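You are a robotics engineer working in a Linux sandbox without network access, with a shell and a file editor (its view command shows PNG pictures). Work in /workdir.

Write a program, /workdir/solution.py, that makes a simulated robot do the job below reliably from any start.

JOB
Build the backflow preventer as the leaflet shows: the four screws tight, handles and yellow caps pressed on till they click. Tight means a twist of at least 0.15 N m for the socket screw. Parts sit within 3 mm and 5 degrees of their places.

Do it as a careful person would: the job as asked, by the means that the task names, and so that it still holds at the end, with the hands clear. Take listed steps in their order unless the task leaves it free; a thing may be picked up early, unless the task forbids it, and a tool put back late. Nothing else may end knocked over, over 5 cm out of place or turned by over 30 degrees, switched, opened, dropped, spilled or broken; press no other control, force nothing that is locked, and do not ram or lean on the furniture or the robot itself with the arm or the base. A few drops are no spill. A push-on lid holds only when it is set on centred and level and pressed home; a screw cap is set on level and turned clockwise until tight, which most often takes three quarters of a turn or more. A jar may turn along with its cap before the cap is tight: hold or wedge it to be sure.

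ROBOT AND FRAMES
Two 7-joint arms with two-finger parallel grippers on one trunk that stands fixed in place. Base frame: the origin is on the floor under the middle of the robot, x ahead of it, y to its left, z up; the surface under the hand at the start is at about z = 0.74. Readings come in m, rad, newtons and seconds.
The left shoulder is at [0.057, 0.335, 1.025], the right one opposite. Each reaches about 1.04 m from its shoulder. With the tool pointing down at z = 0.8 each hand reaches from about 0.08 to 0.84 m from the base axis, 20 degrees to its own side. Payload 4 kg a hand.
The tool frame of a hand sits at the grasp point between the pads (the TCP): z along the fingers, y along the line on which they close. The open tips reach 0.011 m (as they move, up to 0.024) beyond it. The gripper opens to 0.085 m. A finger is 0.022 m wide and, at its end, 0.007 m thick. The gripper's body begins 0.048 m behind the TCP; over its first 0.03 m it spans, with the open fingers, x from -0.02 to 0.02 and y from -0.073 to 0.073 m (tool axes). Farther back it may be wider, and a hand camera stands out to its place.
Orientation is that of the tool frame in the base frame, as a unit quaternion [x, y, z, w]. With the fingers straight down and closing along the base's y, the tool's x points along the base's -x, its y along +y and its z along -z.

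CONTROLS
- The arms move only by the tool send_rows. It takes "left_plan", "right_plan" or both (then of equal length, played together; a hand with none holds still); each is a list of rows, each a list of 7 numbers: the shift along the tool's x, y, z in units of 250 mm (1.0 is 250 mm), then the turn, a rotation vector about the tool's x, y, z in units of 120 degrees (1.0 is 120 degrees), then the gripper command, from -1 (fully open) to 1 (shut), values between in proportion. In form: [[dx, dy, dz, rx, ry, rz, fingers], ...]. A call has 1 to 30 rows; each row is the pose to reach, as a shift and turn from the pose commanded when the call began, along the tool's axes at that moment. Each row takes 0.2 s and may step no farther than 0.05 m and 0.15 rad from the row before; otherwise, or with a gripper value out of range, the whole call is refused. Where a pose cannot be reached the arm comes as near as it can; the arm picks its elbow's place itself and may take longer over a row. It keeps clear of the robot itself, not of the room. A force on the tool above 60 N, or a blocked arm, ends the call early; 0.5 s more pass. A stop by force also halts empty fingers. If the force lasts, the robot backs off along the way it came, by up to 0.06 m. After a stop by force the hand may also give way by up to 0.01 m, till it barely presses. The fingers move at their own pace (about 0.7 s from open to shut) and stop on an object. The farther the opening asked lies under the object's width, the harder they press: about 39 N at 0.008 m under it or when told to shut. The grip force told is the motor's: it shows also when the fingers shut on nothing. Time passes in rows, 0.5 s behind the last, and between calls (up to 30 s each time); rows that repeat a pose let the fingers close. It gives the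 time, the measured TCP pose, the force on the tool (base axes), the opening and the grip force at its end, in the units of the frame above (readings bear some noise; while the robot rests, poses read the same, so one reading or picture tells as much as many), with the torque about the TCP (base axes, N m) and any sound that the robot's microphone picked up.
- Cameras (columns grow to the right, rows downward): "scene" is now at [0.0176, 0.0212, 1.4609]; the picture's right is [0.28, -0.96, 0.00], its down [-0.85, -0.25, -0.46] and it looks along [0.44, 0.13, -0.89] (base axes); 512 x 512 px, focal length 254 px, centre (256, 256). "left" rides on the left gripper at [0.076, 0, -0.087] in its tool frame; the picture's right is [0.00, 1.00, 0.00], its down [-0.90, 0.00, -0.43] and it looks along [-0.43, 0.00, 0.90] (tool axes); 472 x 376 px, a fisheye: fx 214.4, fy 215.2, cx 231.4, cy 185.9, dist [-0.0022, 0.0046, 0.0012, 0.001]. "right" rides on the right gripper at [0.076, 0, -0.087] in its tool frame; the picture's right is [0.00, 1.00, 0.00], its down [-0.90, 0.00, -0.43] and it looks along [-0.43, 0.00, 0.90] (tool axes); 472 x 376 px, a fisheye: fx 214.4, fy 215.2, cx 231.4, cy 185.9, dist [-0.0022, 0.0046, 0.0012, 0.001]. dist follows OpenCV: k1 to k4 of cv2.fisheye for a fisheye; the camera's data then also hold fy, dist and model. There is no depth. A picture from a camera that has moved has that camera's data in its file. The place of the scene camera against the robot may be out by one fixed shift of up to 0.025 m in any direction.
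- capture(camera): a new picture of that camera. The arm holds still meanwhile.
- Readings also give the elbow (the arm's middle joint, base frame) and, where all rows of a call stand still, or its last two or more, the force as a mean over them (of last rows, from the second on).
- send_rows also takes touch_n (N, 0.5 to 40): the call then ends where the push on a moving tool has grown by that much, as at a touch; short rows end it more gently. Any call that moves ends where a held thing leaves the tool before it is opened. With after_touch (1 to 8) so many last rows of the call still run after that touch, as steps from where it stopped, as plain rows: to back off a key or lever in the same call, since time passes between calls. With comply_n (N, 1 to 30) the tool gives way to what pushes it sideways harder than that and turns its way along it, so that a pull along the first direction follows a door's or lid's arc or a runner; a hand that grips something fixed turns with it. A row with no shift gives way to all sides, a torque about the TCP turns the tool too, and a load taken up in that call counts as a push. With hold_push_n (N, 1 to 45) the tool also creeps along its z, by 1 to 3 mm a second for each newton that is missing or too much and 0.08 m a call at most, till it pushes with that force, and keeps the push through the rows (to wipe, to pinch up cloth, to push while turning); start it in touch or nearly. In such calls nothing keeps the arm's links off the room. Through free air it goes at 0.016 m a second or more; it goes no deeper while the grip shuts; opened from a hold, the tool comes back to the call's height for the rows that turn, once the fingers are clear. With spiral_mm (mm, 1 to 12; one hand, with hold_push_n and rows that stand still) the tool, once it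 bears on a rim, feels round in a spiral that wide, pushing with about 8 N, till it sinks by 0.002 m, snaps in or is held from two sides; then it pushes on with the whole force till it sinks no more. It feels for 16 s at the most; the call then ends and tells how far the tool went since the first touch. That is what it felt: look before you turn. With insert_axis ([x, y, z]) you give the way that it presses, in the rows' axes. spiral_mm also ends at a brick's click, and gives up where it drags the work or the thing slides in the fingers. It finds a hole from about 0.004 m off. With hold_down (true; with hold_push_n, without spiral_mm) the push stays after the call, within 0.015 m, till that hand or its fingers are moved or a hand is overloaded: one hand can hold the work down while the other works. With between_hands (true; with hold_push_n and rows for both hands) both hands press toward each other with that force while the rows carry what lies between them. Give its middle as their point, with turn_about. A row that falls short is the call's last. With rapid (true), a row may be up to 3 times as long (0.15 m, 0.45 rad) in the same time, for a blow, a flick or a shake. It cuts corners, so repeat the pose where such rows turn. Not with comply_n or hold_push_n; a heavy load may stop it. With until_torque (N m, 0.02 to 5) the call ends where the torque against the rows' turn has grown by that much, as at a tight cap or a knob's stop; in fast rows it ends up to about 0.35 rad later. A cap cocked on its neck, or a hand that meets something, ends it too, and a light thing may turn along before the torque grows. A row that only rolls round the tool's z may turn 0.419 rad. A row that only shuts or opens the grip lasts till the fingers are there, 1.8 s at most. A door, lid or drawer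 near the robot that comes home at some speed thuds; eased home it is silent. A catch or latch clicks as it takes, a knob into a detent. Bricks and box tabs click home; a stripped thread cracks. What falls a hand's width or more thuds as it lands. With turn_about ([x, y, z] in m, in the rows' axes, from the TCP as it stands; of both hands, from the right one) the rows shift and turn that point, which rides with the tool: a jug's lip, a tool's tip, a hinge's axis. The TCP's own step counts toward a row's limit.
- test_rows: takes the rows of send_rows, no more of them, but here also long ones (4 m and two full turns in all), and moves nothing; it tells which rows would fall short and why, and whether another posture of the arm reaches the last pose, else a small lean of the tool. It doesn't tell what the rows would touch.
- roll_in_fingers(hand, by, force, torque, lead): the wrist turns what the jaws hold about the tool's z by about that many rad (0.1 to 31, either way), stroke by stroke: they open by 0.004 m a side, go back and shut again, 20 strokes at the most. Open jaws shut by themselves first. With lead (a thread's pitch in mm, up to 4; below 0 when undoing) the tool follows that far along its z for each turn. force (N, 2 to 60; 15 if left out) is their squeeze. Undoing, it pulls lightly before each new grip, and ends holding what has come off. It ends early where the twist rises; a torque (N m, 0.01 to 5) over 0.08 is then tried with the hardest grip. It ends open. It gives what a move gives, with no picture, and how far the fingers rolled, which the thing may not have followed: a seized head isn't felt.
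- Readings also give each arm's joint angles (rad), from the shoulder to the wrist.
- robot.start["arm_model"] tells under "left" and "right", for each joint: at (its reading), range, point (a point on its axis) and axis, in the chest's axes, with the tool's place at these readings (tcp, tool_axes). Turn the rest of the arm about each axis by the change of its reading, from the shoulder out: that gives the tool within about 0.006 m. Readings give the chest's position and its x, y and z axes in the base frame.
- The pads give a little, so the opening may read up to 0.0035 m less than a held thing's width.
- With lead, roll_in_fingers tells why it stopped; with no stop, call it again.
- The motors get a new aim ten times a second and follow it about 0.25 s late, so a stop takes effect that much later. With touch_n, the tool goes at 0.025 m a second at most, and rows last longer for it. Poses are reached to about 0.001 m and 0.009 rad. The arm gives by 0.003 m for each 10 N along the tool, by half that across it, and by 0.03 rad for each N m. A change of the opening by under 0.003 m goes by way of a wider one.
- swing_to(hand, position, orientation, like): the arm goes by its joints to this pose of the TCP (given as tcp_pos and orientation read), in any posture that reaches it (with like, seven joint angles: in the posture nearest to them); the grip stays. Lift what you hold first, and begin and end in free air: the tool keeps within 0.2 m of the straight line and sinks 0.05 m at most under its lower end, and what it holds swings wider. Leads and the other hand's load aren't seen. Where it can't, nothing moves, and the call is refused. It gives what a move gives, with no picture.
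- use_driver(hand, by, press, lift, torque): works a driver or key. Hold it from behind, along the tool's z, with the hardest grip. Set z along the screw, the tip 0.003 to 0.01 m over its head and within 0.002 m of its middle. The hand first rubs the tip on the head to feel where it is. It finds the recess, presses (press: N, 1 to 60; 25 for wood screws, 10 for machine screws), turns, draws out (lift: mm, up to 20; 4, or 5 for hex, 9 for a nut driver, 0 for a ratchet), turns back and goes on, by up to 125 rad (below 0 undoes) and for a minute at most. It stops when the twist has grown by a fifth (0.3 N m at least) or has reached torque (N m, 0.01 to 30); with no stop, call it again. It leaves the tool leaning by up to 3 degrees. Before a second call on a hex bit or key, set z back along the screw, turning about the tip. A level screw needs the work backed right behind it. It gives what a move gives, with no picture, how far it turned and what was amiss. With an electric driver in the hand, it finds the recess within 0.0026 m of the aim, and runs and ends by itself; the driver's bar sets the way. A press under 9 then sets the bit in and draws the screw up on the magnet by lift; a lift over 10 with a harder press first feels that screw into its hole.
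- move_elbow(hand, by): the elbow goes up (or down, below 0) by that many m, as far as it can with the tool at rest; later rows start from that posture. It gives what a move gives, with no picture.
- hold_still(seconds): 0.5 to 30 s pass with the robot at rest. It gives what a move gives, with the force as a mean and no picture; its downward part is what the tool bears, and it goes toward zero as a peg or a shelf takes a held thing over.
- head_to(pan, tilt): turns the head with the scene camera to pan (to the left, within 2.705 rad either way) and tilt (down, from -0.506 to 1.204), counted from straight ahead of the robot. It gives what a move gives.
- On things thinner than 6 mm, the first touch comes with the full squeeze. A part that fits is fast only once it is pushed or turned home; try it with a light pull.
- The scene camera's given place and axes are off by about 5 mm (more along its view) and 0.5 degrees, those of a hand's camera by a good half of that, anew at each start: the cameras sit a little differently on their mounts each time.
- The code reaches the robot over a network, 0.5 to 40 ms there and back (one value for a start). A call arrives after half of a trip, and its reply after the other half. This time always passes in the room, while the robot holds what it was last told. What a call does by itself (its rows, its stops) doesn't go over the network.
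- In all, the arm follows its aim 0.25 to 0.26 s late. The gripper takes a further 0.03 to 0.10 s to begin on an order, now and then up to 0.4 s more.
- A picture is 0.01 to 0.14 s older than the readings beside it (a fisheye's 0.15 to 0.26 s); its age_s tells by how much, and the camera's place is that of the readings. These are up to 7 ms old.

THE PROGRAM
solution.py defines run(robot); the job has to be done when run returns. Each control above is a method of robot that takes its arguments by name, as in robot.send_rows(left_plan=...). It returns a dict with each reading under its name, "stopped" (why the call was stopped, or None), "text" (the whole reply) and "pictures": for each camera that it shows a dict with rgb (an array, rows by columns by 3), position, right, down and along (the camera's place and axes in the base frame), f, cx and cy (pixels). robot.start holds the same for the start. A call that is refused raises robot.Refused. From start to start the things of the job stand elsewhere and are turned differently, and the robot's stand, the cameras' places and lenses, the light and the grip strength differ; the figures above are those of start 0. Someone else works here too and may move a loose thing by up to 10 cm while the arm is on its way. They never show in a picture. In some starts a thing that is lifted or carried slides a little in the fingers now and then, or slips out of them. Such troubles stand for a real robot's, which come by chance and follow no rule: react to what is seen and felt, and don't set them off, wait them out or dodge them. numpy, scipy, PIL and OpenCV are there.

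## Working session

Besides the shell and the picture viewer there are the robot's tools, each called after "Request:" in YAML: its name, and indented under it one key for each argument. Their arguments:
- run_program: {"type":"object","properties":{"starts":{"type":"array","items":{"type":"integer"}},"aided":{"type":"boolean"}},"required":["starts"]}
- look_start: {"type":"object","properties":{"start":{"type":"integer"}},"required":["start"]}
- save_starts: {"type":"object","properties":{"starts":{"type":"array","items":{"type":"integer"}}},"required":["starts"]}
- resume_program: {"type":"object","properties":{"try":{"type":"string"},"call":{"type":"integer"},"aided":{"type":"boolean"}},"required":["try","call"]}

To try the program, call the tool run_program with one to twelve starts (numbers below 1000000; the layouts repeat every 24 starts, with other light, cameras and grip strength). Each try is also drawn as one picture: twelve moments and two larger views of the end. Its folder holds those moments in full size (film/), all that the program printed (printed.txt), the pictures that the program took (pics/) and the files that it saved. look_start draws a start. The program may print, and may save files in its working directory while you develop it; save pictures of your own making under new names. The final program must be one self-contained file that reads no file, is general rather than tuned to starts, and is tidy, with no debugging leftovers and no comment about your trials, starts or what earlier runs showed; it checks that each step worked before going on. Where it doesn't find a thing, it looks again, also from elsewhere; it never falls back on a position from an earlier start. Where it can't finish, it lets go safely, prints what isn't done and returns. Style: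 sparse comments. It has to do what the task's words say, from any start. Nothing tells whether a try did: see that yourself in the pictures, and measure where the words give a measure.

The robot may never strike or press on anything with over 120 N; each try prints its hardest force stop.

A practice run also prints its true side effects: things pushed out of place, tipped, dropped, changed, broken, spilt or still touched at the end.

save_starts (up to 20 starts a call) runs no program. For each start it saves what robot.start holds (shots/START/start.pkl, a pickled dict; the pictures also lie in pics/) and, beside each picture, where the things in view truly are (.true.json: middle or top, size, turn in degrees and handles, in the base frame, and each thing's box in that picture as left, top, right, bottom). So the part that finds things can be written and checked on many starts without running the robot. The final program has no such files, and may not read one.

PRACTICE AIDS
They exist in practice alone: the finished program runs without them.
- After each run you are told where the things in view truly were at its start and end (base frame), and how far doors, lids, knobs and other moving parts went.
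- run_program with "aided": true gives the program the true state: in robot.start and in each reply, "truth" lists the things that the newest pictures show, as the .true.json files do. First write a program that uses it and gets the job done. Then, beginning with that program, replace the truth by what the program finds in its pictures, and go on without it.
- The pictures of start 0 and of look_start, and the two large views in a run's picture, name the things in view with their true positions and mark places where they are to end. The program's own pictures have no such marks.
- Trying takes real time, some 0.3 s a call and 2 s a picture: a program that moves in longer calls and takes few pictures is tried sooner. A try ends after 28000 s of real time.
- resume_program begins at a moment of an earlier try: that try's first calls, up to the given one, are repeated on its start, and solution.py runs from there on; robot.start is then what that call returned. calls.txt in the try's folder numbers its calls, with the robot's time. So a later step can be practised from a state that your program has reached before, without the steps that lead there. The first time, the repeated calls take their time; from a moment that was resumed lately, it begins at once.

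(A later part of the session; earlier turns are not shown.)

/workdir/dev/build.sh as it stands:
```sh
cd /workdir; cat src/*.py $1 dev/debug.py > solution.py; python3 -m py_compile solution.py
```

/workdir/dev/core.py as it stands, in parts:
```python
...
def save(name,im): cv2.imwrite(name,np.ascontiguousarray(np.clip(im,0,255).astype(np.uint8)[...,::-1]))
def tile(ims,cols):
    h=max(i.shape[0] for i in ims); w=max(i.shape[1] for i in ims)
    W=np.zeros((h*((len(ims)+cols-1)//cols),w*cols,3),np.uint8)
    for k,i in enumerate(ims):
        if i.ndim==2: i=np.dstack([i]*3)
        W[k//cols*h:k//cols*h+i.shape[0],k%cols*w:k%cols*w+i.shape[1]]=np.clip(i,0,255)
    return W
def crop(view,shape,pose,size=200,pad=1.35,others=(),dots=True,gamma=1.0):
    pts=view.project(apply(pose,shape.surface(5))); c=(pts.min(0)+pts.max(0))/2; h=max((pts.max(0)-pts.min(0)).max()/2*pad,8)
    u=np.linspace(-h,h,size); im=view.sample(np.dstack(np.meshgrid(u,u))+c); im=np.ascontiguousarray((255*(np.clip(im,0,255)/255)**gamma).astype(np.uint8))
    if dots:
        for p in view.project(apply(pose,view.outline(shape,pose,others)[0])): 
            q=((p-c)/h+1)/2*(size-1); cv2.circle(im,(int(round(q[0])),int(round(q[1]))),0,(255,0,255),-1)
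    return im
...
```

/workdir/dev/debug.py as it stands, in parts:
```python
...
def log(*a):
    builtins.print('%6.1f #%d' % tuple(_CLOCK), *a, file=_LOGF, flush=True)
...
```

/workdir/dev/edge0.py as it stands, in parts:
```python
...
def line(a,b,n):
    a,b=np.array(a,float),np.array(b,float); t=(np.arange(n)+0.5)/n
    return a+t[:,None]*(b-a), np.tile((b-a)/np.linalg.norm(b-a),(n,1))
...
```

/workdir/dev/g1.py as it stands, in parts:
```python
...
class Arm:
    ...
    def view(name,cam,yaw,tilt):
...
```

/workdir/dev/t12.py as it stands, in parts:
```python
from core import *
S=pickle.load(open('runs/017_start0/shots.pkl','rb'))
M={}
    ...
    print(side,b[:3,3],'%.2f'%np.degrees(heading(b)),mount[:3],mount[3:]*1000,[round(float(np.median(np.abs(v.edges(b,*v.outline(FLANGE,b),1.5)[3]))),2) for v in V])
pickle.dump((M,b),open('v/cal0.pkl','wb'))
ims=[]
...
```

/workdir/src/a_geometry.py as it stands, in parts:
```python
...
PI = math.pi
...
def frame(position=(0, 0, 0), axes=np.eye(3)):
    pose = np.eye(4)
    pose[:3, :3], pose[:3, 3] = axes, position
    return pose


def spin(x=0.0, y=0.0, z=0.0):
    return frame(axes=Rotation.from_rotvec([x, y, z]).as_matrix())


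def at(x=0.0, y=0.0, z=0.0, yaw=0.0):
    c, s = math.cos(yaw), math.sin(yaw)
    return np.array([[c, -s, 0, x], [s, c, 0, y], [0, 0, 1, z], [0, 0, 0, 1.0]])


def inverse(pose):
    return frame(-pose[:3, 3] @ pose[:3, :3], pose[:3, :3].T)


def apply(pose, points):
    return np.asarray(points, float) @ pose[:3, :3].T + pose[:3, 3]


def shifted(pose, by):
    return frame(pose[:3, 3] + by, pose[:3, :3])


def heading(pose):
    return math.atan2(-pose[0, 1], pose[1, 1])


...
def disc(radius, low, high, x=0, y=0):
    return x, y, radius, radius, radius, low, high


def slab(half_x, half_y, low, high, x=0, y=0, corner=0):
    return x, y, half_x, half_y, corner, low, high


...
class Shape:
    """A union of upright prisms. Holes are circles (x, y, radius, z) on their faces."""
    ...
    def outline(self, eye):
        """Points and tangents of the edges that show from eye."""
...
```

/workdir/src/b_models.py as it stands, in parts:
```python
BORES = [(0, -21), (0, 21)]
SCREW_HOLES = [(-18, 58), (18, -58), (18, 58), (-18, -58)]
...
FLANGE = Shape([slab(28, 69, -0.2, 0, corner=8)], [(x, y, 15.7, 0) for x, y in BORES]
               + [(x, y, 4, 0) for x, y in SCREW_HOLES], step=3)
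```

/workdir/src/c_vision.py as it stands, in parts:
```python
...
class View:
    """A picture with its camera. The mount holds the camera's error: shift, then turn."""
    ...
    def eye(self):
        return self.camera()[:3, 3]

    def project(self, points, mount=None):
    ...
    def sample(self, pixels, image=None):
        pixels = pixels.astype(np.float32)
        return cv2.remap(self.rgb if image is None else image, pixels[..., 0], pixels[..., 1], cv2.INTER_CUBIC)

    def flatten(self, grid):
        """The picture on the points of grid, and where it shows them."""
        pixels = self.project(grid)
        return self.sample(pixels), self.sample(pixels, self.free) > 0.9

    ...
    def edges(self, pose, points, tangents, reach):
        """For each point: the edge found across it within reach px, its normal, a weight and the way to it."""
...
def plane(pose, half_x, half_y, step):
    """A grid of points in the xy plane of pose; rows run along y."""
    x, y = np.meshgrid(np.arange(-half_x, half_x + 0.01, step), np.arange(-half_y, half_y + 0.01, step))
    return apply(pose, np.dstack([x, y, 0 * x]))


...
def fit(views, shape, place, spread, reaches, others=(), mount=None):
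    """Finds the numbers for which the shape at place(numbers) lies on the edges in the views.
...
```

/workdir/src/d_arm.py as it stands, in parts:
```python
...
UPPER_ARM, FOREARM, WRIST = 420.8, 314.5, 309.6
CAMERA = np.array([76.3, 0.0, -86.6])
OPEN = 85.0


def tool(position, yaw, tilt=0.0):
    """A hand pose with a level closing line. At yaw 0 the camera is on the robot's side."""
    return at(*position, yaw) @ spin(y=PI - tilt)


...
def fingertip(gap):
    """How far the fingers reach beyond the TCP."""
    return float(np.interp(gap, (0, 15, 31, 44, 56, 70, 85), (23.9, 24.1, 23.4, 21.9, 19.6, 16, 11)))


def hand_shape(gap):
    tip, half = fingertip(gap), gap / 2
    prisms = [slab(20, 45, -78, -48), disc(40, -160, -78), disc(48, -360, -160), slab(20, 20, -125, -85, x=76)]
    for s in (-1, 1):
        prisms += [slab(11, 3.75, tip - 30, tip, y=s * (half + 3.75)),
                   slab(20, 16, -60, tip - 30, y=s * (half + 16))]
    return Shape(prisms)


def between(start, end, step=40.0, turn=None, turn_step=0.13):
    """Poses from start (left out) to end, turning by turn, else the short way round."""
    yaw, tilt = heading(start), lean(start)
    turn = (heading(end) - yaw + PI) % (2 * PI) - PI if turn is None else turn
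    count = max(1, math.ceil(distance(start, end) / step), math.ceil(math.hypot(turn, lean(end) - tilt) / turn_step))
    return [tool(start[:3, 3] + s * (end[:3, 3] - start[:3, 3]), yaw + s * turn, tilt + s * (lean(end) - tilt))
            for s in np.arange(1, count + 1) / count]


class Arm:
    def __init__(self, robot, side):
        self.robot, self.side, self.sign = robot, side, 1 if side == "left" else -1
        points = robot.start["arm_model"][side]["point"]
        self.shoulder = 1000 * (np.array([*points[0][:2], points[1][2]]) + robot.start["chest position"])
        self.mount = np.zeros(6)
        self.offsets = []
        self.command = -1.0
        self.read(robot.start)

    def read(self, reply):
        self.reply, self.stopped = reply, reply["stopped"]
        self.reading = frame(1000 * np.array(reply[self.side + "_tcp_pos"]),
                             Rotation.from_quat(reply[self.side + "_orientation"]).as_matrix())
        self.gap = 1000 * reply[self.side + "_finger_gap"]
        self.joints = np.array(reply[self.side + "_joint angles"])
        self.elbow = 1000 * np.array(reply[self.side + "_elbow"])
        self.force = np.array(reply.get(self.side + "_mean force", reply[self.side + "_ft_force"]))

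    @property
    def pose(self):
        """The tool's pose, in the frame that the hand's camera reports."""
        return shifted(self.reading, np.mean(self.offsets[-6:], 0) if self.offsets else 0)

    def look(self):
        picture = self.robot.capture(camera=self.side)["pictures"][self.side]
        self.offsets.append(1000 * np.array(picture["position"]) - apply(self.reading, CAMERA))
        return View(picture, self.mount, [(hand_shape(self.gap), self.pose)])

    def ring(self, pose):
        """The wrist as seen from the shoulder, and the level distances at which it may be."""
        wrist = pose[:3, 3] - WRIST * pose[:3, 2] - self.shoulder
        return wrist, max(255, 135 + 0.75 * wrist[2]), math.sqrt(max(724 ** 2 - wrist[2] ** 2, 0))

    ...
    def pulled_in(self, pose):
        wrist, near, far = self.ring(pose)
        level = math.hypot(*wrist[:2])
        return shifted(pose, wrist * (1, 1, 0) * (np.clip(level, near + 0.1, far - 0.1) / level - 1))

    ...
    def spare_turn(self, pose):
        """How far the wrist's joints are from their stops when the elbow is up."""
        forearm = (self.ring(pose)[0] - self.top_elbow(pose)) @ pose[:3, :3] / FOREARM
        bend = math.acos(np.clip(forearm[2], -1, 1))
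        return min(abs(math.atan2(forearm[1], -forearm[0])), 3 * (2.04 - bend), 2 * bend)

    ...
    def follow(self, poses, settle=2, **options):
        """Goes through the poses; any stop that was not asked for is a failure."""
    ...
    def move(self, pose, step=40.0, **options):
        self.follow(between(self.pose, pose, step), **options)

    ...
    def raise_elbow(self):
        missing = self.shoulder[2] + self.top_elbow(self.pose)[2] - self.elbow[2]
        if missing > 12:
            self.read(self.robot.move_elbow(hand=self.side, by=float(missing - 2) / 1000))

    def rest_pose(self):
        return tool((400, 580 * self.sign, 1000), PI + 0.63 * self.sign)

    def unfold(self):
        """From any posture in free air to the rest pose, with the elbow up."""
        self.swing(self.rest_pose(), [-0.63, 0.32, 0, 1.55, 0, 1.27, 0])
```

View /workdir/v/a.png

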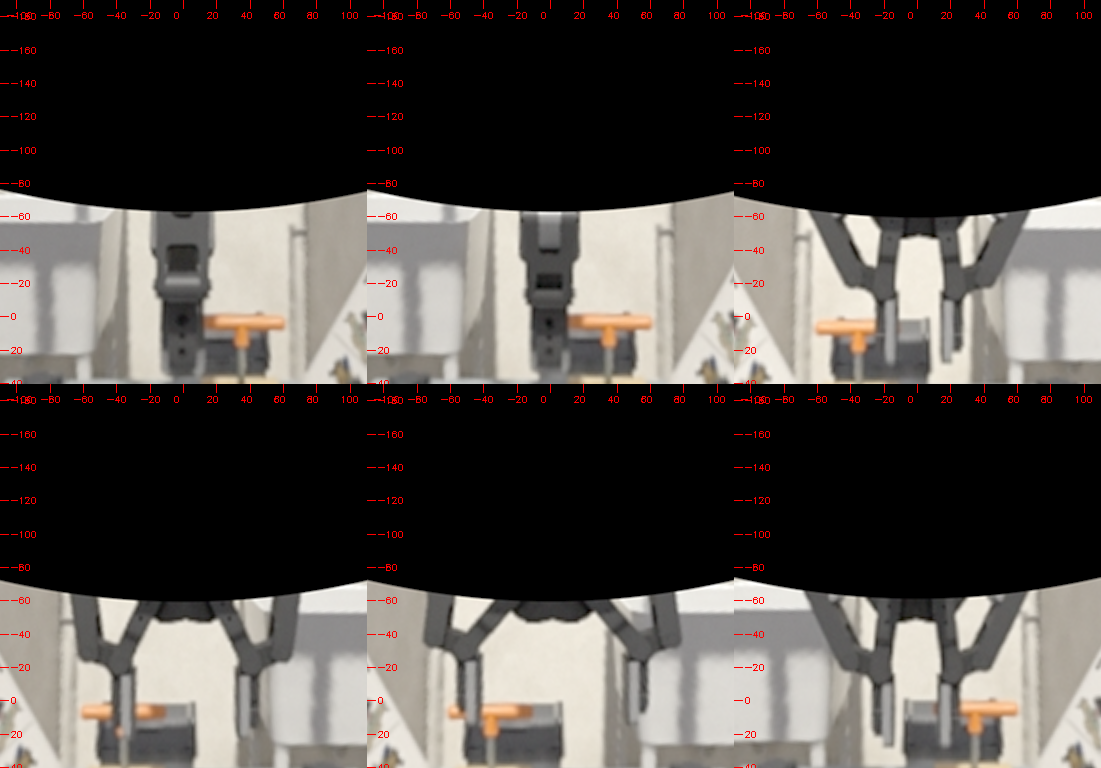

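```bash
cd /workdir; python3 - <<'E'
import re
p='src/d_arm.py'; s=open(p).read()
s=s.replace("        self.offsets = []\n","")
s=s.replace("""        self.reading = frame(1000 * np.array(reply[self.side + "_tcp_pos"]),
                             Rotation""","""        self.pose = frame(1000 * np.array(reply[self.side + "_tcp_pos"]),
                          Rotation""")
a=s.index("    @property\n    def pose"); b=s.index("    def ring")
s=s[:a]+'''    def look(self):
        picture = self.robot.capture(camera=self.side)["pictures"][self.side]
        picture = dict(picture, position=apply(self.pose, CAMERA) / 1000)
        return View(picture, self.mount, [(hand_shape(self.gap), self.pose)])

'''+s[b:]
open(p,'w').write(s)
E
cat > dev/t13.py <<'E'
from core import *
S=pickle.load(open('runs/017_start0/shots.pkl','rb'))
def mk(s,mount): 
    P=s[2].copy(); return View(dict(s[4],position=apply(shifted(P,-OFF[s[1]]),CAMERA)/1000),mount,[(hand_shape(s[3]),P)])
OFF={'left':0,'right':0}
st=pickle.load(open('runs/017_start0/calls.pkl','rb'))
# logged poses were in the camera frame; undo
f=open('runs/017_start0/calls.pkl','rb'); last={}; raw=[]
try:
    while True:
        n,kw,rep=pickle.load(f)
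        if n=='capture': raw.append(last[kw['camera']])
        else:
            for sd in('left','right'):
                if sd+'_tcp_pos' in rep: last[sd]=frame(1000*np.array(rep[sd+'_tcp_pos']),Rotation.from_quat(rep[sd+'_orientation']).as_matrix())
except EOFError: pass
S=[(s[0],s[1],raw[2*k],*s[3:]) for k,s in enumerate(S)]
pickle.dump(S,open('v/S0.pkl','wb'))
M={}
for side in('right','left'):
    mount=np.zeros(6); V=[mk(s,mount) for s in S if s[0]=='flange' and s[1]==side]; b=at(495,141,800)
    x=fit(V,FLANGE,lambda x:b@at(*x[:4]),[10,10,3,0.05,3,3,3,.006,.006,.006],(8,6,4,3,2,1.5,1.5),mount=mount)
    b=b@at(*x[:4]); M[side]=mount
    print(side,b[:3,3],'%.2f'%np.degrees(heading(b)),mount[:3],mount[3:]*1000,[round(float(np.median(np.abs(v.edges(b,*v.outline(FLANGE,b),1.5)[3]))),2) for v in V])
pickle.dump((M,b),open('v/cal0.pkl','wb'))
b=at(495,140,800)
def ruled(v,G,u,w,res):
    im=np.ascontiguousarray((255*(np.clip(v.flatten(apply(b,G))[0],0,255)/255)**0.7).astype(np.uint8))
    for k in range(-200,201,10):
        x=int(abs(k-u[0])/res)
        if min(u)<=k<=max(u): cv2.line(im,(x,0),(x,8),(255,0,0)); k%20 or cv2.putText(im,str(k),(x-10,18),0,0.3,(255,0,0))
        y=int(abs(k-w[0])/res)
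        if min(w)<=k<=max(w): cv2.line(im,(0,y),(8,y),(255,0,0)); cv2.putText(im,str(k),(10,y+3),0,0.3,(255,0,0))
    return im
ims=[]
sd=[mk(s,M['left']) for s in S if s[0]=='side']
for v,y0 in ((sd[0],-20),(sd[2],130)):
    u=np.arange(y0,y0-190,-0.3); w=np.arange(20,-70,-0.3); U,W=np.meshgrid(u,w); ims.append(ruled(v,np.dstack([0*U,U,W]),u,w,0.3)); print(apply(inverse(b),v.eye))
fl=[mk(s,M['left']) for s in S if s[0]=='flange' and s[1]=='left']
u=np.arange(10,-200,-1/3); w=np.arange(45,-70,-1/3); U,W=np.meshgrid(u,w); ims.append(ruled(fl[5],np.dstack([W,U,0*U-20]),u,w,1/3)); print(apply(inverse(b),fl[5].eye))
v=[mk(s,M['left']) for s in S if s[0]=='end'][0]
u=np.arange(-110,100,1/3); w=np.arange(30,-85,-1/3); U,W=np.meshgrid(u,w); ims.append(ruled(v,np.dstack([U,0*U,W]),u,w,1/3)); print(apply(inverse(b),v.eye))
save('v/a.png',tile(ims,2))
E
python3 dev/t13.py
```

```text
right [494.77 140.16 800.24] -0.06 [-0.21  2.18 -4.57] [ 5.93 -1.59 -1.39] [0.21, 0.21, 0.26, 0.28, 0.18, 0.25]
left [494.77 140.33 800.36] 0.20 [ 0.8   0.15 -1.6 ] [-3.57 -1.74 -8.58] [0.2, 0.19, 0.2, 0.16, 0.16, 0.17]
[-171.23 -161.99   90.25]
[-171.03   26.67   88.45]
[-10.14 -77.15 176.63]
[ -22.06 -133.71   97.75]
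```

View /workdir/v/a.png

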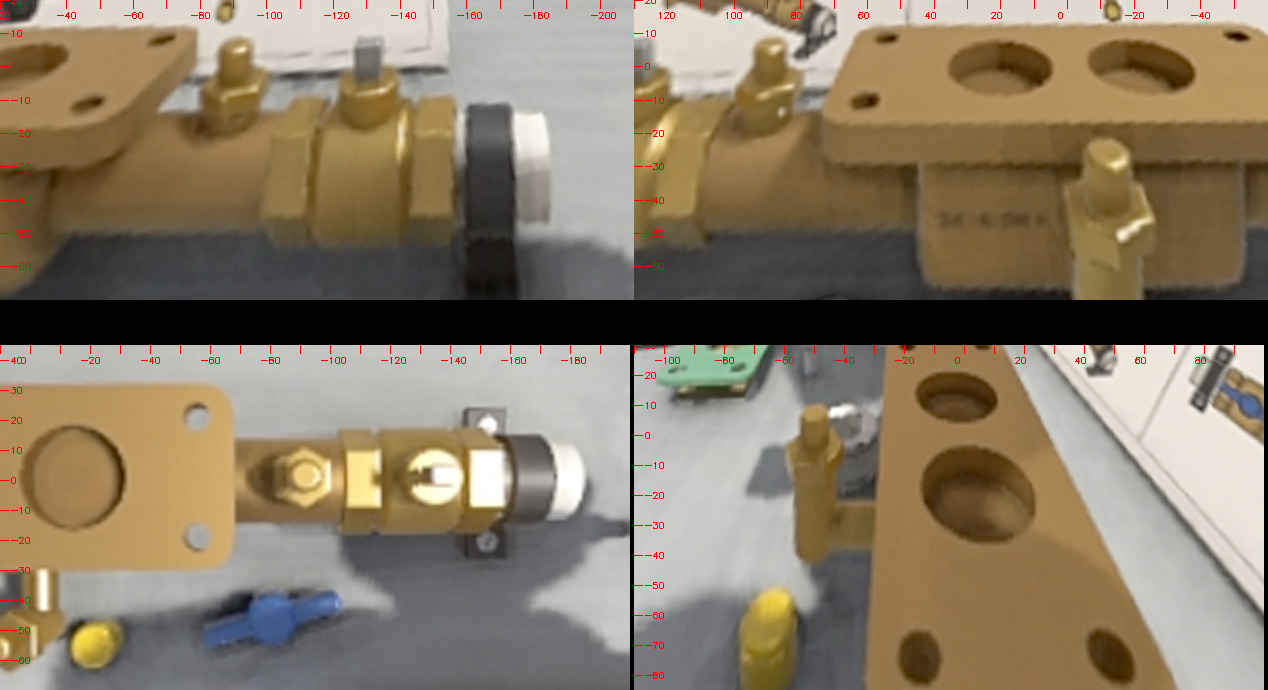

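```bash
cd /workdir; python3 - <<'E'
p='src/d_arm.py'; s=open(p).read()
s=s.replace("""        picture = dict(picture, position=apply(self.pose, CAMERA) / 1000)
        return View(picture, self.mount, [(hand_shape(self.gap), self.pose)])
""","""        return hand_view(picture, self.pose, self.gap, self.mount)
""")
s=s.replace("CAMERA = np.array([76.3, 0.0, -86.6])\n","CAMERA = np.array([76.3, 0.0, -86.6])\nTCP_IN_CAMERA = np.array([0.0, 31.6, 111.0])\n")
s=s.replace("def between(",'''def hand_view(picture, pose, gap, mount):
    """The camera is placed from the tool's reading, so that both hands see in one frame."""
    axes = np.array([picture[k] for k in ("right", "down", "along")]).T
    return View(dict(picture, position=(pose[:3, 3] - axes @ TCP_IN_CAMERA) / 1000), mount, [(hand_shape(gap), pose)])


def between(''')
a=s.index("def hand_shape"); b=s.index("def hand_view")
s=s[:a]+'''def hand_shape(gap):
    tip, half = fingertip(gap), gap / 2
    prisms = [slab(20, 38, -80, -48), disc(40, -160, -78), disc(48, -360, -160), slab(22, 22, -125, -85, x=80)]
    for side in (-1, 1):
        prisms += [slab(11, 3.7, tip - 40, tip, y=side * (half + 3.7)),
                   slab(8, 6, tip - 40, tip - 8, y=side * (half + 6)),
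                   slab(14, 16, tip - 54, tip - 38, y=side * (half + 16)),
                   slab(19.5, 8, -60, tip - 45, y=side * (half * 0.6 + 10)),
                   slab(14, 13, -100, tip - 52, y=side * (half * 0.45 + 44))]
    return Shape(prisms)


'''+s[b:]
open(p,'w').write(s)
E
cat > dev/t14.py <<'E'
from core import *
S=pickle.load(open('v/S0.pkl','rb'))
mount=np.zeros(6); V=[hand_view(s[4],s[2],s[3],mount) for s in S if s[0] in('flange','side','end') and s[1]=='left']; b=at(495,140,800)
x=fit(V,FLANGE,lambda x:b@at(*x[:4]),[10,10,3,0.05,3,3,3,.006,.006,.006],(8,6,4,3,2,1.5,1.5),mount=mount); print(x[:4],mount[:3],mount[3:]*1000)
pickle.dump(mount,open('v/m0.pkl','wb'))
ims=[]
for name,c,sh in (('poppet',(279,-63),Shape([disc(13,0,32)])),('seat',(210,-11),Shape([disc(15,0,20)])),('handle',(276,64),Shape([disc(24,0,20)])),('cap',(335,129),Shape([disc(8,0,16)])),('screw',(413,276),Shape([disc(6,0,33)]))):
    for s in S:
        if s[0]==name: ims.append(crop(hand_view(s[4],s[2],s[3],mount),sh,at(*c,740),170,1.2,dots=False,gamma=0.8)[::-1,::-1])
ims2=[]
for name,c,yaw,z in (('gasket',(354,308),4,758),('cover',(260,381),11,740)):
    for s in [s for s in S if s[0]==name][:3]:
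        ims2.append(crop(hand_view(s[4],s[2],s[3],mount),Shape([slab(28,69,0,10)]),at(*c,z,np.radians(yaw)),425,1.05,dots=False,gamma=0.55)[::-1,::-1])
A=tile(ims,4); Bb=tile([ims2[0],ims2[1],ims2[3],ims2[4]],2)
save('v/a.png',np.hstack([A,Bb]))
E
python3 dev/t14.py
```

```text
[-0.11  0.18  0.3   0.  ] [-0.18 -0.44 -1.58] [-6.79  3.89 -4.24]
```

View /workdir/v/a.png

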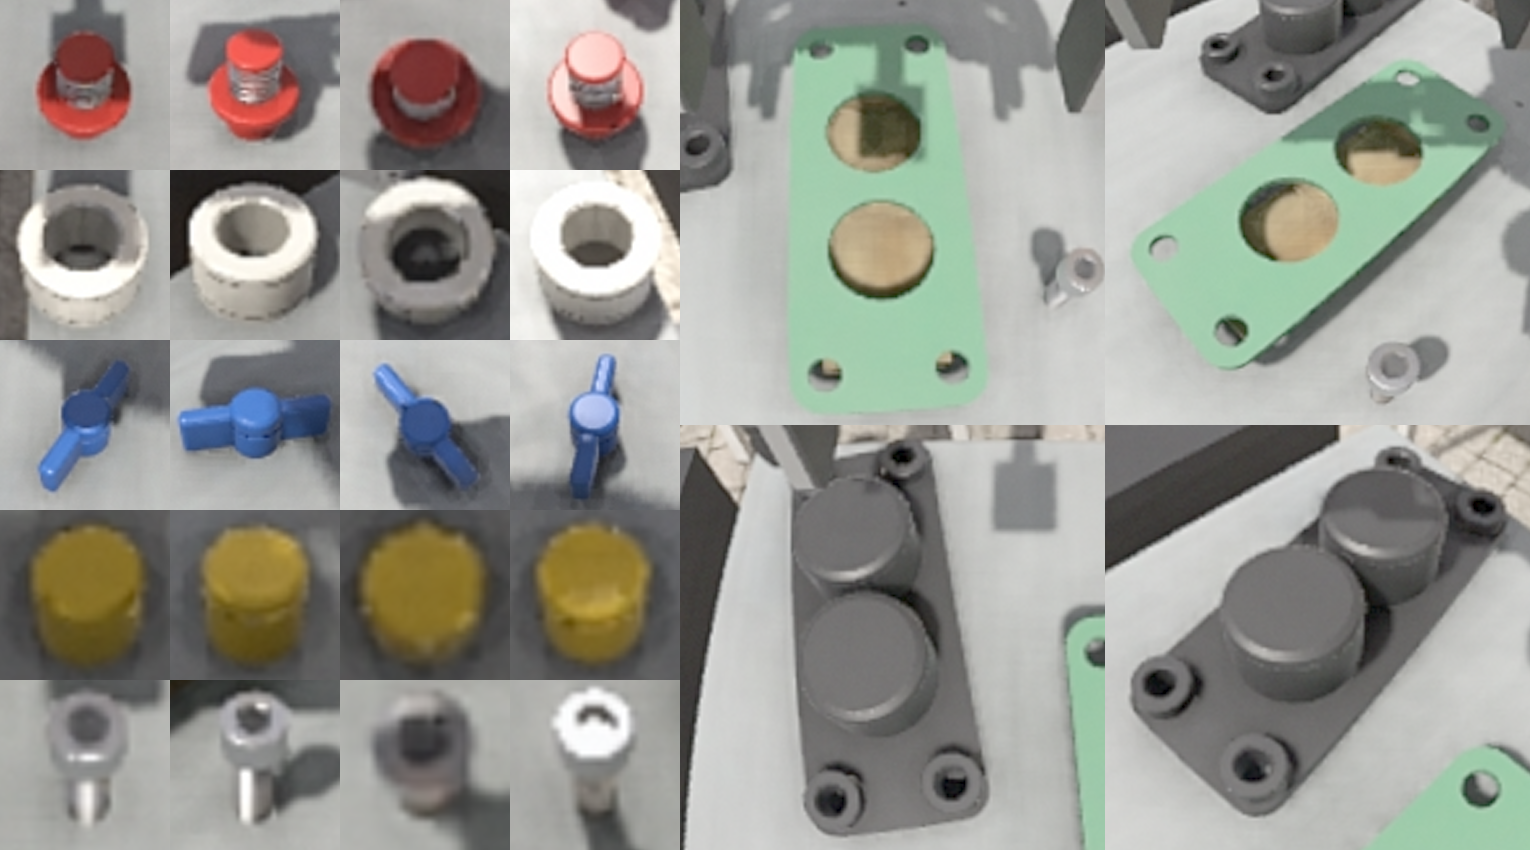

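```bash
cd /workdir; cat > dev/t15.py <<'E'
from core import *
S=pickle.load(open('v/S0.pkl','rb')); mount=pickle.load(open('v/m0.pkl','rb'))
def plate(d,top): return [(x,y,d,top) for x,y in SCREW_HOLES]
MOD={
 'poppet':((279,-63,740,0),dict(r0=7.5,z1=12,z2=15,r1=13,r2=7.2,z3=29,r3=7.8,h=32),lambda d:Shape([disc(d['r0'],0,d['z1']),disc(d['r1'],d['z1'],d['z2']),disc(d['r2'],d['z2'],d['z3']),disc(d['r3'],d['z3'],d['h'])])),
 'seat':((210,-11,740,0),dict(r=15.3,h=20,ri=9),lambda d:Shape([disc(d['r'],0,d['h'])],[(0,0,d['ri'],d['h'])])),
 'handle':((276,64,740,np.radians(59-90)),dict(r=9,h=19,t=3,l=27,z0=4,z1=18),lambda d:Shape([disc(d['r'],0,d['h']),slab(d['t'],d['l'],d['z0'],d['z1'])])),
 'cap':((335,129,740,0),dict(r=7.5,z=12,r1=8,h=16),lambda d:Shape([disc(d['r'],0,d['z']),disc(d['r1'],d['z'],d['h'])])),
 'screw':((413,276,740,0),dict(r=4,z=25,r1=6.5,h=33,ri=3.3),lambda d:Shape([disc(d['r'],0,d['z']),disc(d['r1'],d['z'],d['h'])],[(0,0,d['ri'],d['h'])])),
 'gasket':((354,308,758,np.radians(4)),dict(w=28,l=69,c=8,h=3,rb=16,rh=4.3),lambda d:Shape([slab(d['w'],d['l'],0,d['h'],corner=d['c'])],[(x,y,d['rb'],d['h']) for x,y in BORES]+plate(d['rh'],d['h']),3)),
 'cover':((260,381,740,np.radians(11)),dict(w=28,l=69,c=8,t=6,rb=8.5,zb=13,rh=4.3,rd=19,h=32),lambda d:Shape([slab(d['w'],d['l'],0,d['t'],corner=d['c'])]+[disc(d['rb'],d['t']-1,d['zb'],x,y) for x,y in SCREW_HOLES]+[disc(d['rd'],d['t']-1,d['h'],x,y) for x,y in BORES],plate(d['rh'],d['zb']),3)),
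}
def strength(V,sh,pose):
    out=[]
    for v in V:
        P,T=v.outline(sh,pose); px=v.project(apply(pose,P)); a=v.project(apply(pose,P+0.1*T))-px; a/=np.linalg.norm(a,axis=1,keepdims=True); n=a[:,::-1]*(1,-1)
        g=np.linalg.norm(v.sample((px+0.6*n)[None])-v.sample((px-0.6*n)[None]),axis=2)[0]; out.append(np.sqrt(g))
    return np.concatenate(out).mean()
ims=[]
for name,(c,d,mkshape) in MOD.items():
    V=[hand_view(s[4],s[2],s[3],mount) for s in S if s[0]==name]
    for v in V: v.blockers=[]
    p=at(*c); 
    for it in range(2):
        sh=mkshape(d); x=fit(V,sh,lambda x:p@at(x[0],x[1],0,x[2]),[2,2,0.03],(2,1.5,1.5)); p=p@at(x[0],x[1],0,x[2])
        for k in d:
            sc=[(strength(V,mkshape({**d,k:d[k]+e}),p),e) for e in ((-1.5,-1,-0.5,0,0.5,1,1.5) if it==0 else (-0.5,-0.25,0,0.25,0.5))]
            d[k]+=max(sc)[1]
    sh=mkshape(d); print(name,p[:3,3],np.degrees(heading(p)),d)
    for v in V[:2]: ims.append(crop(v,sh,p,220,1.15,gamma=0.7)[::-1,::-1])
save('v/a.png',tile(ims,7))
E
python3 dev/t15.py
```

```text
poppet [278.89 -63.08 740.  ] -1.7916973984974602 {'r0': 7.75, 'z1': 12.5, 'z2': 15.25, 'r1': 13, 'r2': 7.2, 'z3': 30.5, 'r3': 7.55, 'h': 31.75}
seat [209.43 -11.31 740.  ] -5.894810650269412 {'r': 15.55, 'h': 19.25, 'ri': 9}
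handle [276.37  64.2  740.  ] -31.130610066949636 {'r': 9, 'h': 18.25, 't': 3.5, 'l': 26.25, 'z0': 2.25, 'z1': 16.5}
cap [335.27 128.82 740.  ] 0.0004605562674350067 {'r': 7.25, 'z': 13.75, 'r1': 8, 'h': 15.5}
screw [413.05 275.68 740.  ] -0.02851569041200619 {'r': 4, 'z': 25.5, 'r1': 6.5, 'h': 33, 'ri': 3.3}
gasket [353.67 307.5  758.  ] 3.6917653720503734 {'w': 27.75, 'l': 69, 'c': 9.5, 'h': 3.5, 'rb': 16, 'rh': 4.8}
cover [259.55 380.75 740.  ] 11.38923032106257 {'w': 28, 'l': 69, 'c': 9.0, 't': 7, 'rb': 8.75, 'zb': 13.5, 'rh': 4.8, 'rd': 19.25, 'h': 31}
```

View /workdir/v/a.png

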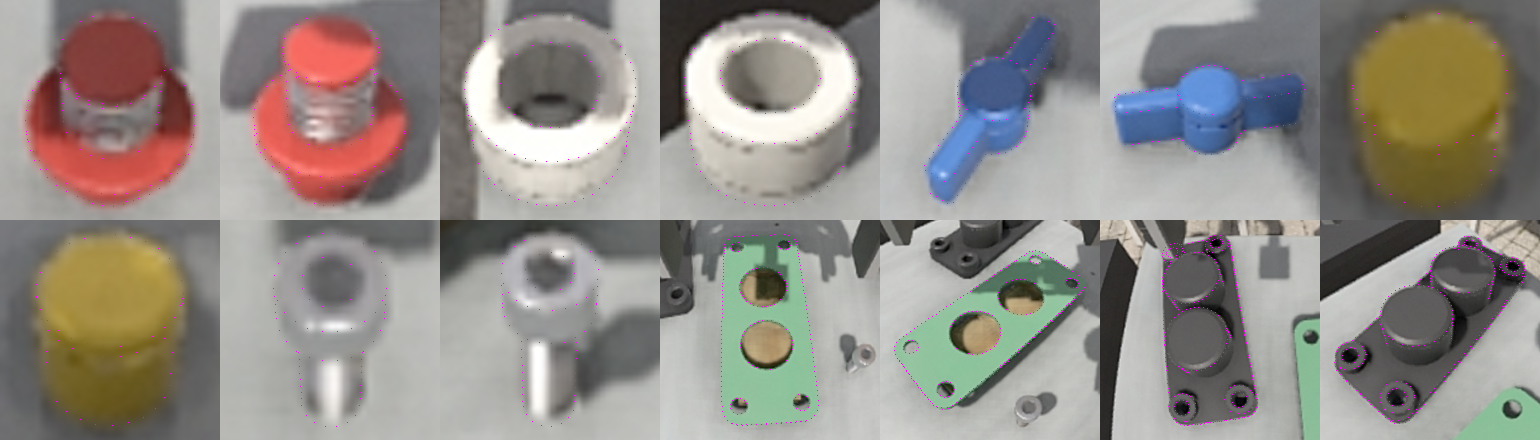

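```bash
cd /workdir; cat > dev/t16.py <<'E'
from core import *
C=pickle.load(open('v/cal.pkl','rb'))
ims=[]
for s in (8,20,22,18):
    L=pickle.load(open(f'runs/016_start{s}/log.pkl','rb'))[1:]
    b,mount=C[s]; V=[View(l[4],mount,[(hand_shape(85),frame(l[2]*1000,l[3]))]) for l in L]
    W=V[3:7]; G=[ndimage.gaussian_filter(v.rgb.mean(2),1.0)-ndimage.gaussian_filter(v.rgb.mean(2),5) for v in W]
    def board(d,yaw,ln): return b@at(d,0,-60,yaw)@spin(y=-(PI/2-ln))
    def score(d,yaw,ln):
        P=plane(board(d,yaw,ln)@at(70,0),60,200,4); px=[v.project(P) for v in W]; g=[v.sample(p,x) for v,p,x in zip(W,px,G)]; ok=[v.sample(p,v.free)>0.9 for v,p in zip(W,px)]
        num=den=0
        for i in range(len(W)):
            for j in range(i):
                m=ok[i]&ok[j]; num+=(g[i]*g[j])[m].sum(); den+=np.sqrt((g[i]**2)[m].sum()*(g[j]**2)[m].sum())
        return num/(den+1e-9)
    t0=time.time()
    best=max((score(d,np.radians(y),np.radians(l)),d,y,l) for d in range(30,200,6) for y in range(-24,25,3) for l in (20,30,40))
    from scipy.optimize import minimize
    r=minimize(lambda x:-score(x[0],np.radians(x[1]),np.radians(x[2])),best[1:],method='Nelder-Mead',options=dict(initial_simplex=np.array(best[1:])+np.r_[np.zeros((1,3)),np.eye(3)*3],xatol=0.2,fatol=0.002))
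    tr=[t for l in L for t in l[5] if 'leaflet' in t['name']][:1]
    print(s,best,r.x,-r.fun,time.time()-t0,[(apply(inverse(b),np.array(t['centre'])*1000),t['yaw']) for t in tr])
    bd=board(r.x[0],np.radians(r.x[1]),np.radians(r.x[2]))
    sc=View(pickle.load(open(f'runs/016_start{s}/log.pkl','rb'))[0][4])
    for v in (W[3],sc): ims.append(np.rot90(v.flatten(plane(bd@at(150,0),180,300,1.6))[0])[:,::-1])
save('v/a.png',tile(ims,4))
E
python3 dev/t16.py
```

```text
8 (np.float32(0.0), 198, 24, 40) [198.  24.  40.] 0.0 6.597524881362915 [(array([181.87, -48.03,  74.36]), -105.0)]
20 (np.float32(0.0), 198, 24, 40) [198.  24.  40.] 0.0 6.509627819061279 [(array([219.47, -41.17,  73.31]), -107.0)]
22 (np.float32(0.0), 198, 24, 40) [198.  24.  40.] 0.0 5.463031530380249 []
18 (np.float32(0.0), 198, 24, 40) [198.  24.  40.] 0.0 4.050139427185059 []
```

View /workdir/v/a.png

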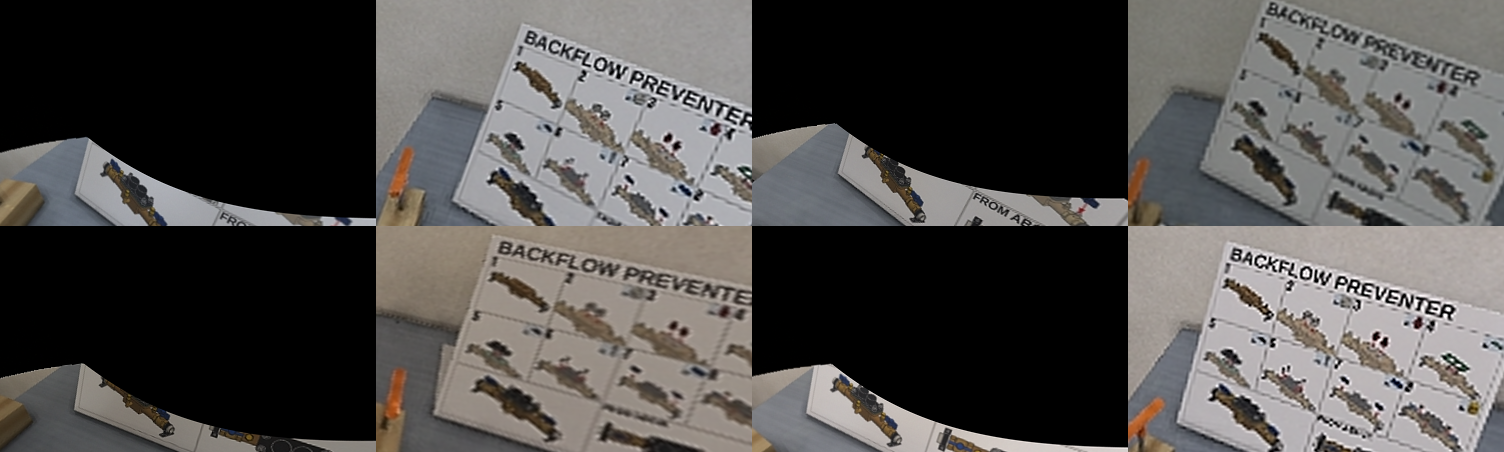

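```bash
cd /workdir; python3 - <<'E'
p='src/d_arm.py'; s=open(p).read()
a=s.index("def hand_shape"); b=s.index("def hand_view")
s=s[:a]+'''def jaws(gap):
    tip, half = fingertip(gap), gap / 2
    prisms = [slab(20, 38, -80, -48)]
    for side in (-1, 1):
        prisms += [slab(11, 3.7, tip - 40, tip, y=side * (half + 3.7)),
                   slab(8, 6, tip - 40, tip - 8, y=side * (half + 6)),
                   slab(14, 16, tip - 54, tip - 38, y=side * (half + 16)),
                   slab(19.5, 9, -60, tip - 45, y=side * (half * 0.6 + 10)),
                   slab(14, 13, -100, tip - 52, y=side * (half * 0.45 + 44))]
    return prisms


def hand_shape(gap):
    return Shape(jaws(gap) + [disc(40, -160, -78), disc(48, -360, -160), slab(22, 22, -125, -85, x=80)])


'''+s[b:]
s=s.replace("mount, [(hand_shape(gap), pose)])","mount, [(Shape(jaws(gap)), pose)])")
open(p,'w').write(s)
E
sed -i 's/(hand_shape(85),/(Shape(jaws(85)),/' dev/t16.py
cat >> dev/t16.py <<'E'
S=pickle.load(open('v/S0.pkl','rb')); m=pickle.load(open('v/m0.pkl','rb'))
ex=[hand_view(s[4],s[2],s[3],m) for s in (S[8],S[-1])]
A=tile(ims[::2],2); Bb=tile([v.rgb*(0.55+0.45*v.free[...,None])+(1-v.free[...,None])*(60,0,0) for v in ex],2)
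save('v/a.png',tile([A,Bb],2)[:, :A.shape[1]+2000])
E
python3 dev/t16.py
```

```text
8 (np.float32(1.0000001), 174, 9, 40) [174.   9.  40.] 1.0000001192092896 6.184595108032227 [(array([181.87, -48.03,  74.36]), -105.0)]
20 (np.float32(1.0), 186, 3, 40) [186.     3.    40.38] 1.0000001192092896 5.385354518890381 [(array([219.47, -41.17,  73.31]), -107.0)]
22 (np.float32(1.0000001), 168, -6, 30) [168.  -6.  30.] 1.0000001192092896 5.622865200042725 []
18 (np.float32(1.0), 198, -18, 20) [198.   -18.    20.75] 1.0000001192092896 4.259192228317261 []
```

View /workdir/v/a.png

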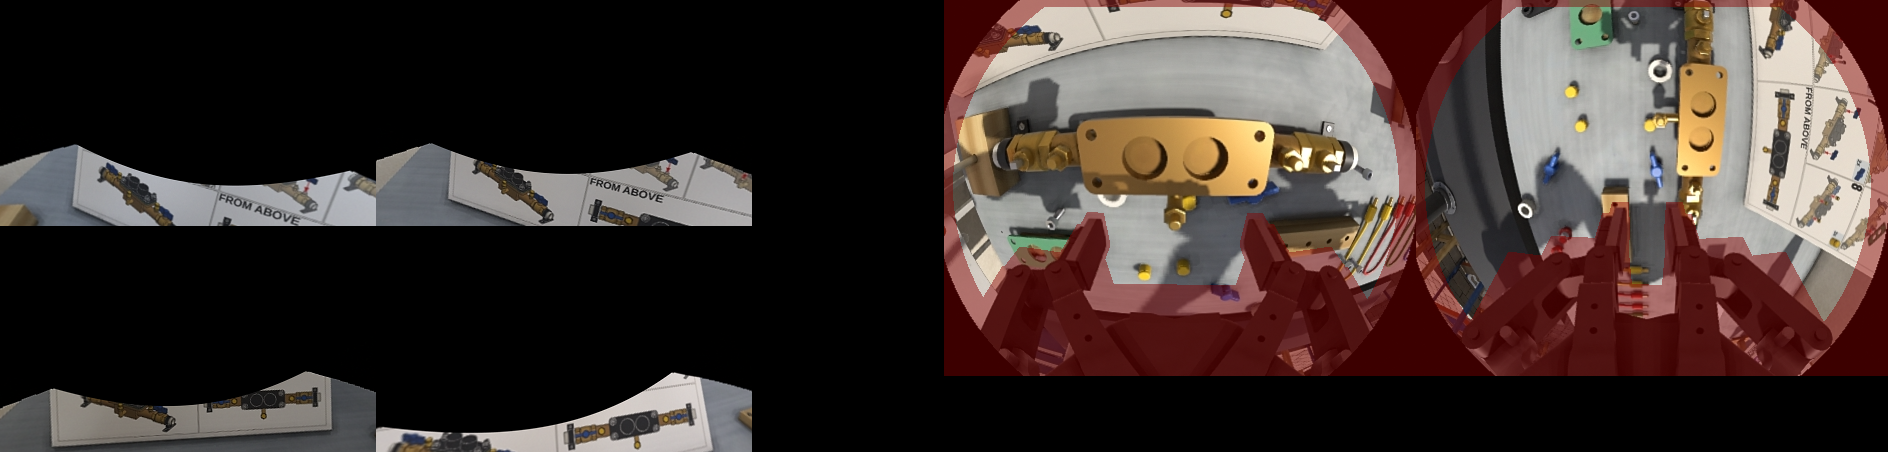

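```bash
cd /workdir; cat > src/b_models.py <<'E'


BORES = [(0, -21), (0, 21)]
SCREW_HOLES = [(-18, 58), (18, -58), (18, 58), (-18, -58)]
STEMS = [(0, -130), (0, 130)]
COCKS = [(0, -90), (0, 90), (-50, 0)]


def plate_holes(radius, z, places):
    return [(x, y, radius, z) for x, y in places]


FLANGE = Shape([slab(28, 69, -0.1, 0, corner=9)], plate_holes(15.7, 0, BORES) + plate_holes(4, 0, SCREW_HOLES), 3)
BODY = Shape([slab(28, 69, -10, 0, corner=9), slab(22, 43, -60, -10), slab(14, 185, -47, -17),
              slab(14, 7, -37, -23, x=-36), disc(6.5, -38, -12, -50, 0)]
             + [disc(8.5, -17, -4, x, y) for x, y in COCKS] + [disc(5, -4, 7, x, y) for x, y in COCKS]
             + [p for _, y in STEMS for p in (slab(18, 27, -50, -14, y=y), disc(9, -14, -4, y=y),
                                              slab(4, 4, -4, 7, y=y), slab(18, 8, -60, -14, y=y * 1.28),
                                              slab(31, 8, -60, -55, y=y * 1.28))])
SEAT = Shape([disc(15.5, 0, 19.5)], [(0, 0, 9, 19.5)])
POPPET = Shape([disc(7.6, 0, 12.4), disc(13, 12.4, 15.2), disc(7.4, 15.2, 31.8)])
GASKET = Shape([slab(27.9, 69, 0, 3.2, corner=9.5)],
               plate_holes(16, 3.2, BORES) + plate_holes(4.8, 3.2, SCREW_HOLES), 3)
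COVER = Shape([slab(28, 69, 0, 7, corner=9)] + [disc(8.7, 6, 13.3, x, y) for x, y in SCREW_HOLES]
              + [disc(19.2, 6, 31, x, y) for x, y in BORES], plate_holes(4.8, 13.3, SCREW_HOLES), 3)
SCREW = Shape([disc(4, 0, 25.3), disc(6.5, 25.3, 33)], [(0, 0, 3.3, 33)], 1.5)
HANDLE = Shape([disc(9, 0, 18.3), slab(3.4, 26.4, 2.3, 16.5)])
CAP = Shape([disc(7.3, 0, 13), disc(8, 13, 15.6)], step=1.5)
E
cat > dev/x2.py <<'E'

def brass(im):
    f=np.maximum(im,0)+8
    w=np.median(f.reshape(-1,3),0); f=f/(w/w.mean())**0.7
    s=f.sum(2); r,g,b=f[...,0]/s,f[...,1]/s,f[...,2]/s
    return (np.clip(((r-b)-0.10)/0.12,0,1)*np.clip((g-b-0.03)/0.05,0,1)*np.clip((r-g+0.0)/0.03,0,1)).astype(np.float32)
def find(view):
    grid=plane(at(600,50,785),600,600,4); m=brass(view.flatten(grid)[0])
    k=(np.arange(121)-60)*4; best=(-1e9,)
    for yaw in np.radians(np.arange(-80,81,2)):
        a=k[None]*np.cos(yaw)+k[:,None]*np.sin(yaw); b=-k[None]*np.sin(yaw)+k[:,None]*np.cos(yaw)
        ins=((abs(a)<16)&(abs(b)<170))|((abs(a-6)<28)&(abs(b)<69))
        out=(abs(a)<55)&(abs(b)<190)&~ins&(abs(a)>26)
        t=(ins/ins.sum()-0.7*out/out.sum()).astype(np.float32)
        s=cv2.filter2D(m,-1,t,borderType=cv2.BORDER_CONSTANT); i=np.unravel_index(s.argmax(),s.shape)
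        if s[i]>best[0]: best=(s[i],at(*grid[i][:2],800,yaw))
    return best[1]@at(12,0)
SH=[]
def run(robot):
    L,R=Arm(robot,'left'),Arm(robot,'right')
    for a in (L,R):
        a.move(shifted(a.pose,(-60,0,40))); a.unfold()
    def shot(a,name,pose=None):
        if pose is not None:
            pose=a.pulled_in(pose); short=(heading(pose)-heading(a.pose)+PI)%(2*PI)-PI
            paths=[[a.pulled_in(p) for p in between(a.pose,pose,turn=t)] for t in (short,short-2*PI*np.sign(short))]
            path=max(paths,key=lambda P:min(0.45,min(a.spare_turn(p) for p in P)))
            a.follow(path,settle=2); a.raise_elbow()
        pic=robot.capture(camera=a.side); SH.append((name,a.side,a.pose,a.gap,pic['pictures'][a.side],pic.get('truth'),L.pose,L.gap)); pickle.dump(SH,open('shots.pkl','wb'))
    pic=robot.capture(camera='scene'); SH.append(('scene','scene',None,None,pic['pictures']['scene'],pic.get('truth')))
    B=find(View(pic['pictures']['scene']))
    a,o=sorted((L,R),key=lambda a:np.linalg.norm(a.shoulder-B[:3,3]))
    def cam(x,y,z,yaw,tilt): return B@tool((x,y,z),yaw,tilt)@frame(-CAMERA)
    ys=[170,-20,-220][::a.sign]
    for y in ys: shot(a,'near',cam(-210,y,190,PI,-0.15))
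    for y in ys[::-1]: shot(a,'mid',cam(-70,y,190,PI,-0.2))
    for y in (110*a.sign,-110*a.sign): shot(a,'back',cam(-30,y-20,200,PI,-0.55))
    for a in (a,o):
        w=B[:3,3]-a.shoulder; phi=math.atan2(w[1],w[0])-heading(B)
        if a is o: shot(a,'front',B@tool((-150,0,130),phi+PI,-0.2))
        for rel,tilt,x,y,z in ((180,-0.3,-30,-90,75),(250,0,-10,-20,55),(180,-0.1,-35,0,55),(110,0,-10,10,55),(50,0,-10,-10,60),(140,-0.2,-25,90,75)):
            shot(a,'flange',B@tool((x,y*a.sign,z),phi+np.radians(rel)*a.sign,tilt))
        shot(a,'front',B@tool((-150,100*a.sign,150),phi+PI,-0.2))
        a.follow([a.pulled_in(p) for p in between(a.pose,a.rest_pose())])
    if abs(robot.start['left_tcp_pos'][0]-0.5311)<0.003:
        L.move(tool((430,200,1000),PI)); L.raise_elbow()
        R.move(tool((500,-300,1100),-PI/2)); R.move(tool((500,-300,1100),-PI)); R.move(tool((500,-250,1130),-1.5*PI)); R.move(tool((430,-50,1160),-1.5*PI,1.45))
        shot(R,'hand'); L.move(tool((430,200,1000),PI/2)); shot(R,'hand')
E
bash dev/build.sh dev/x2.py
```

```text
(no output)
```

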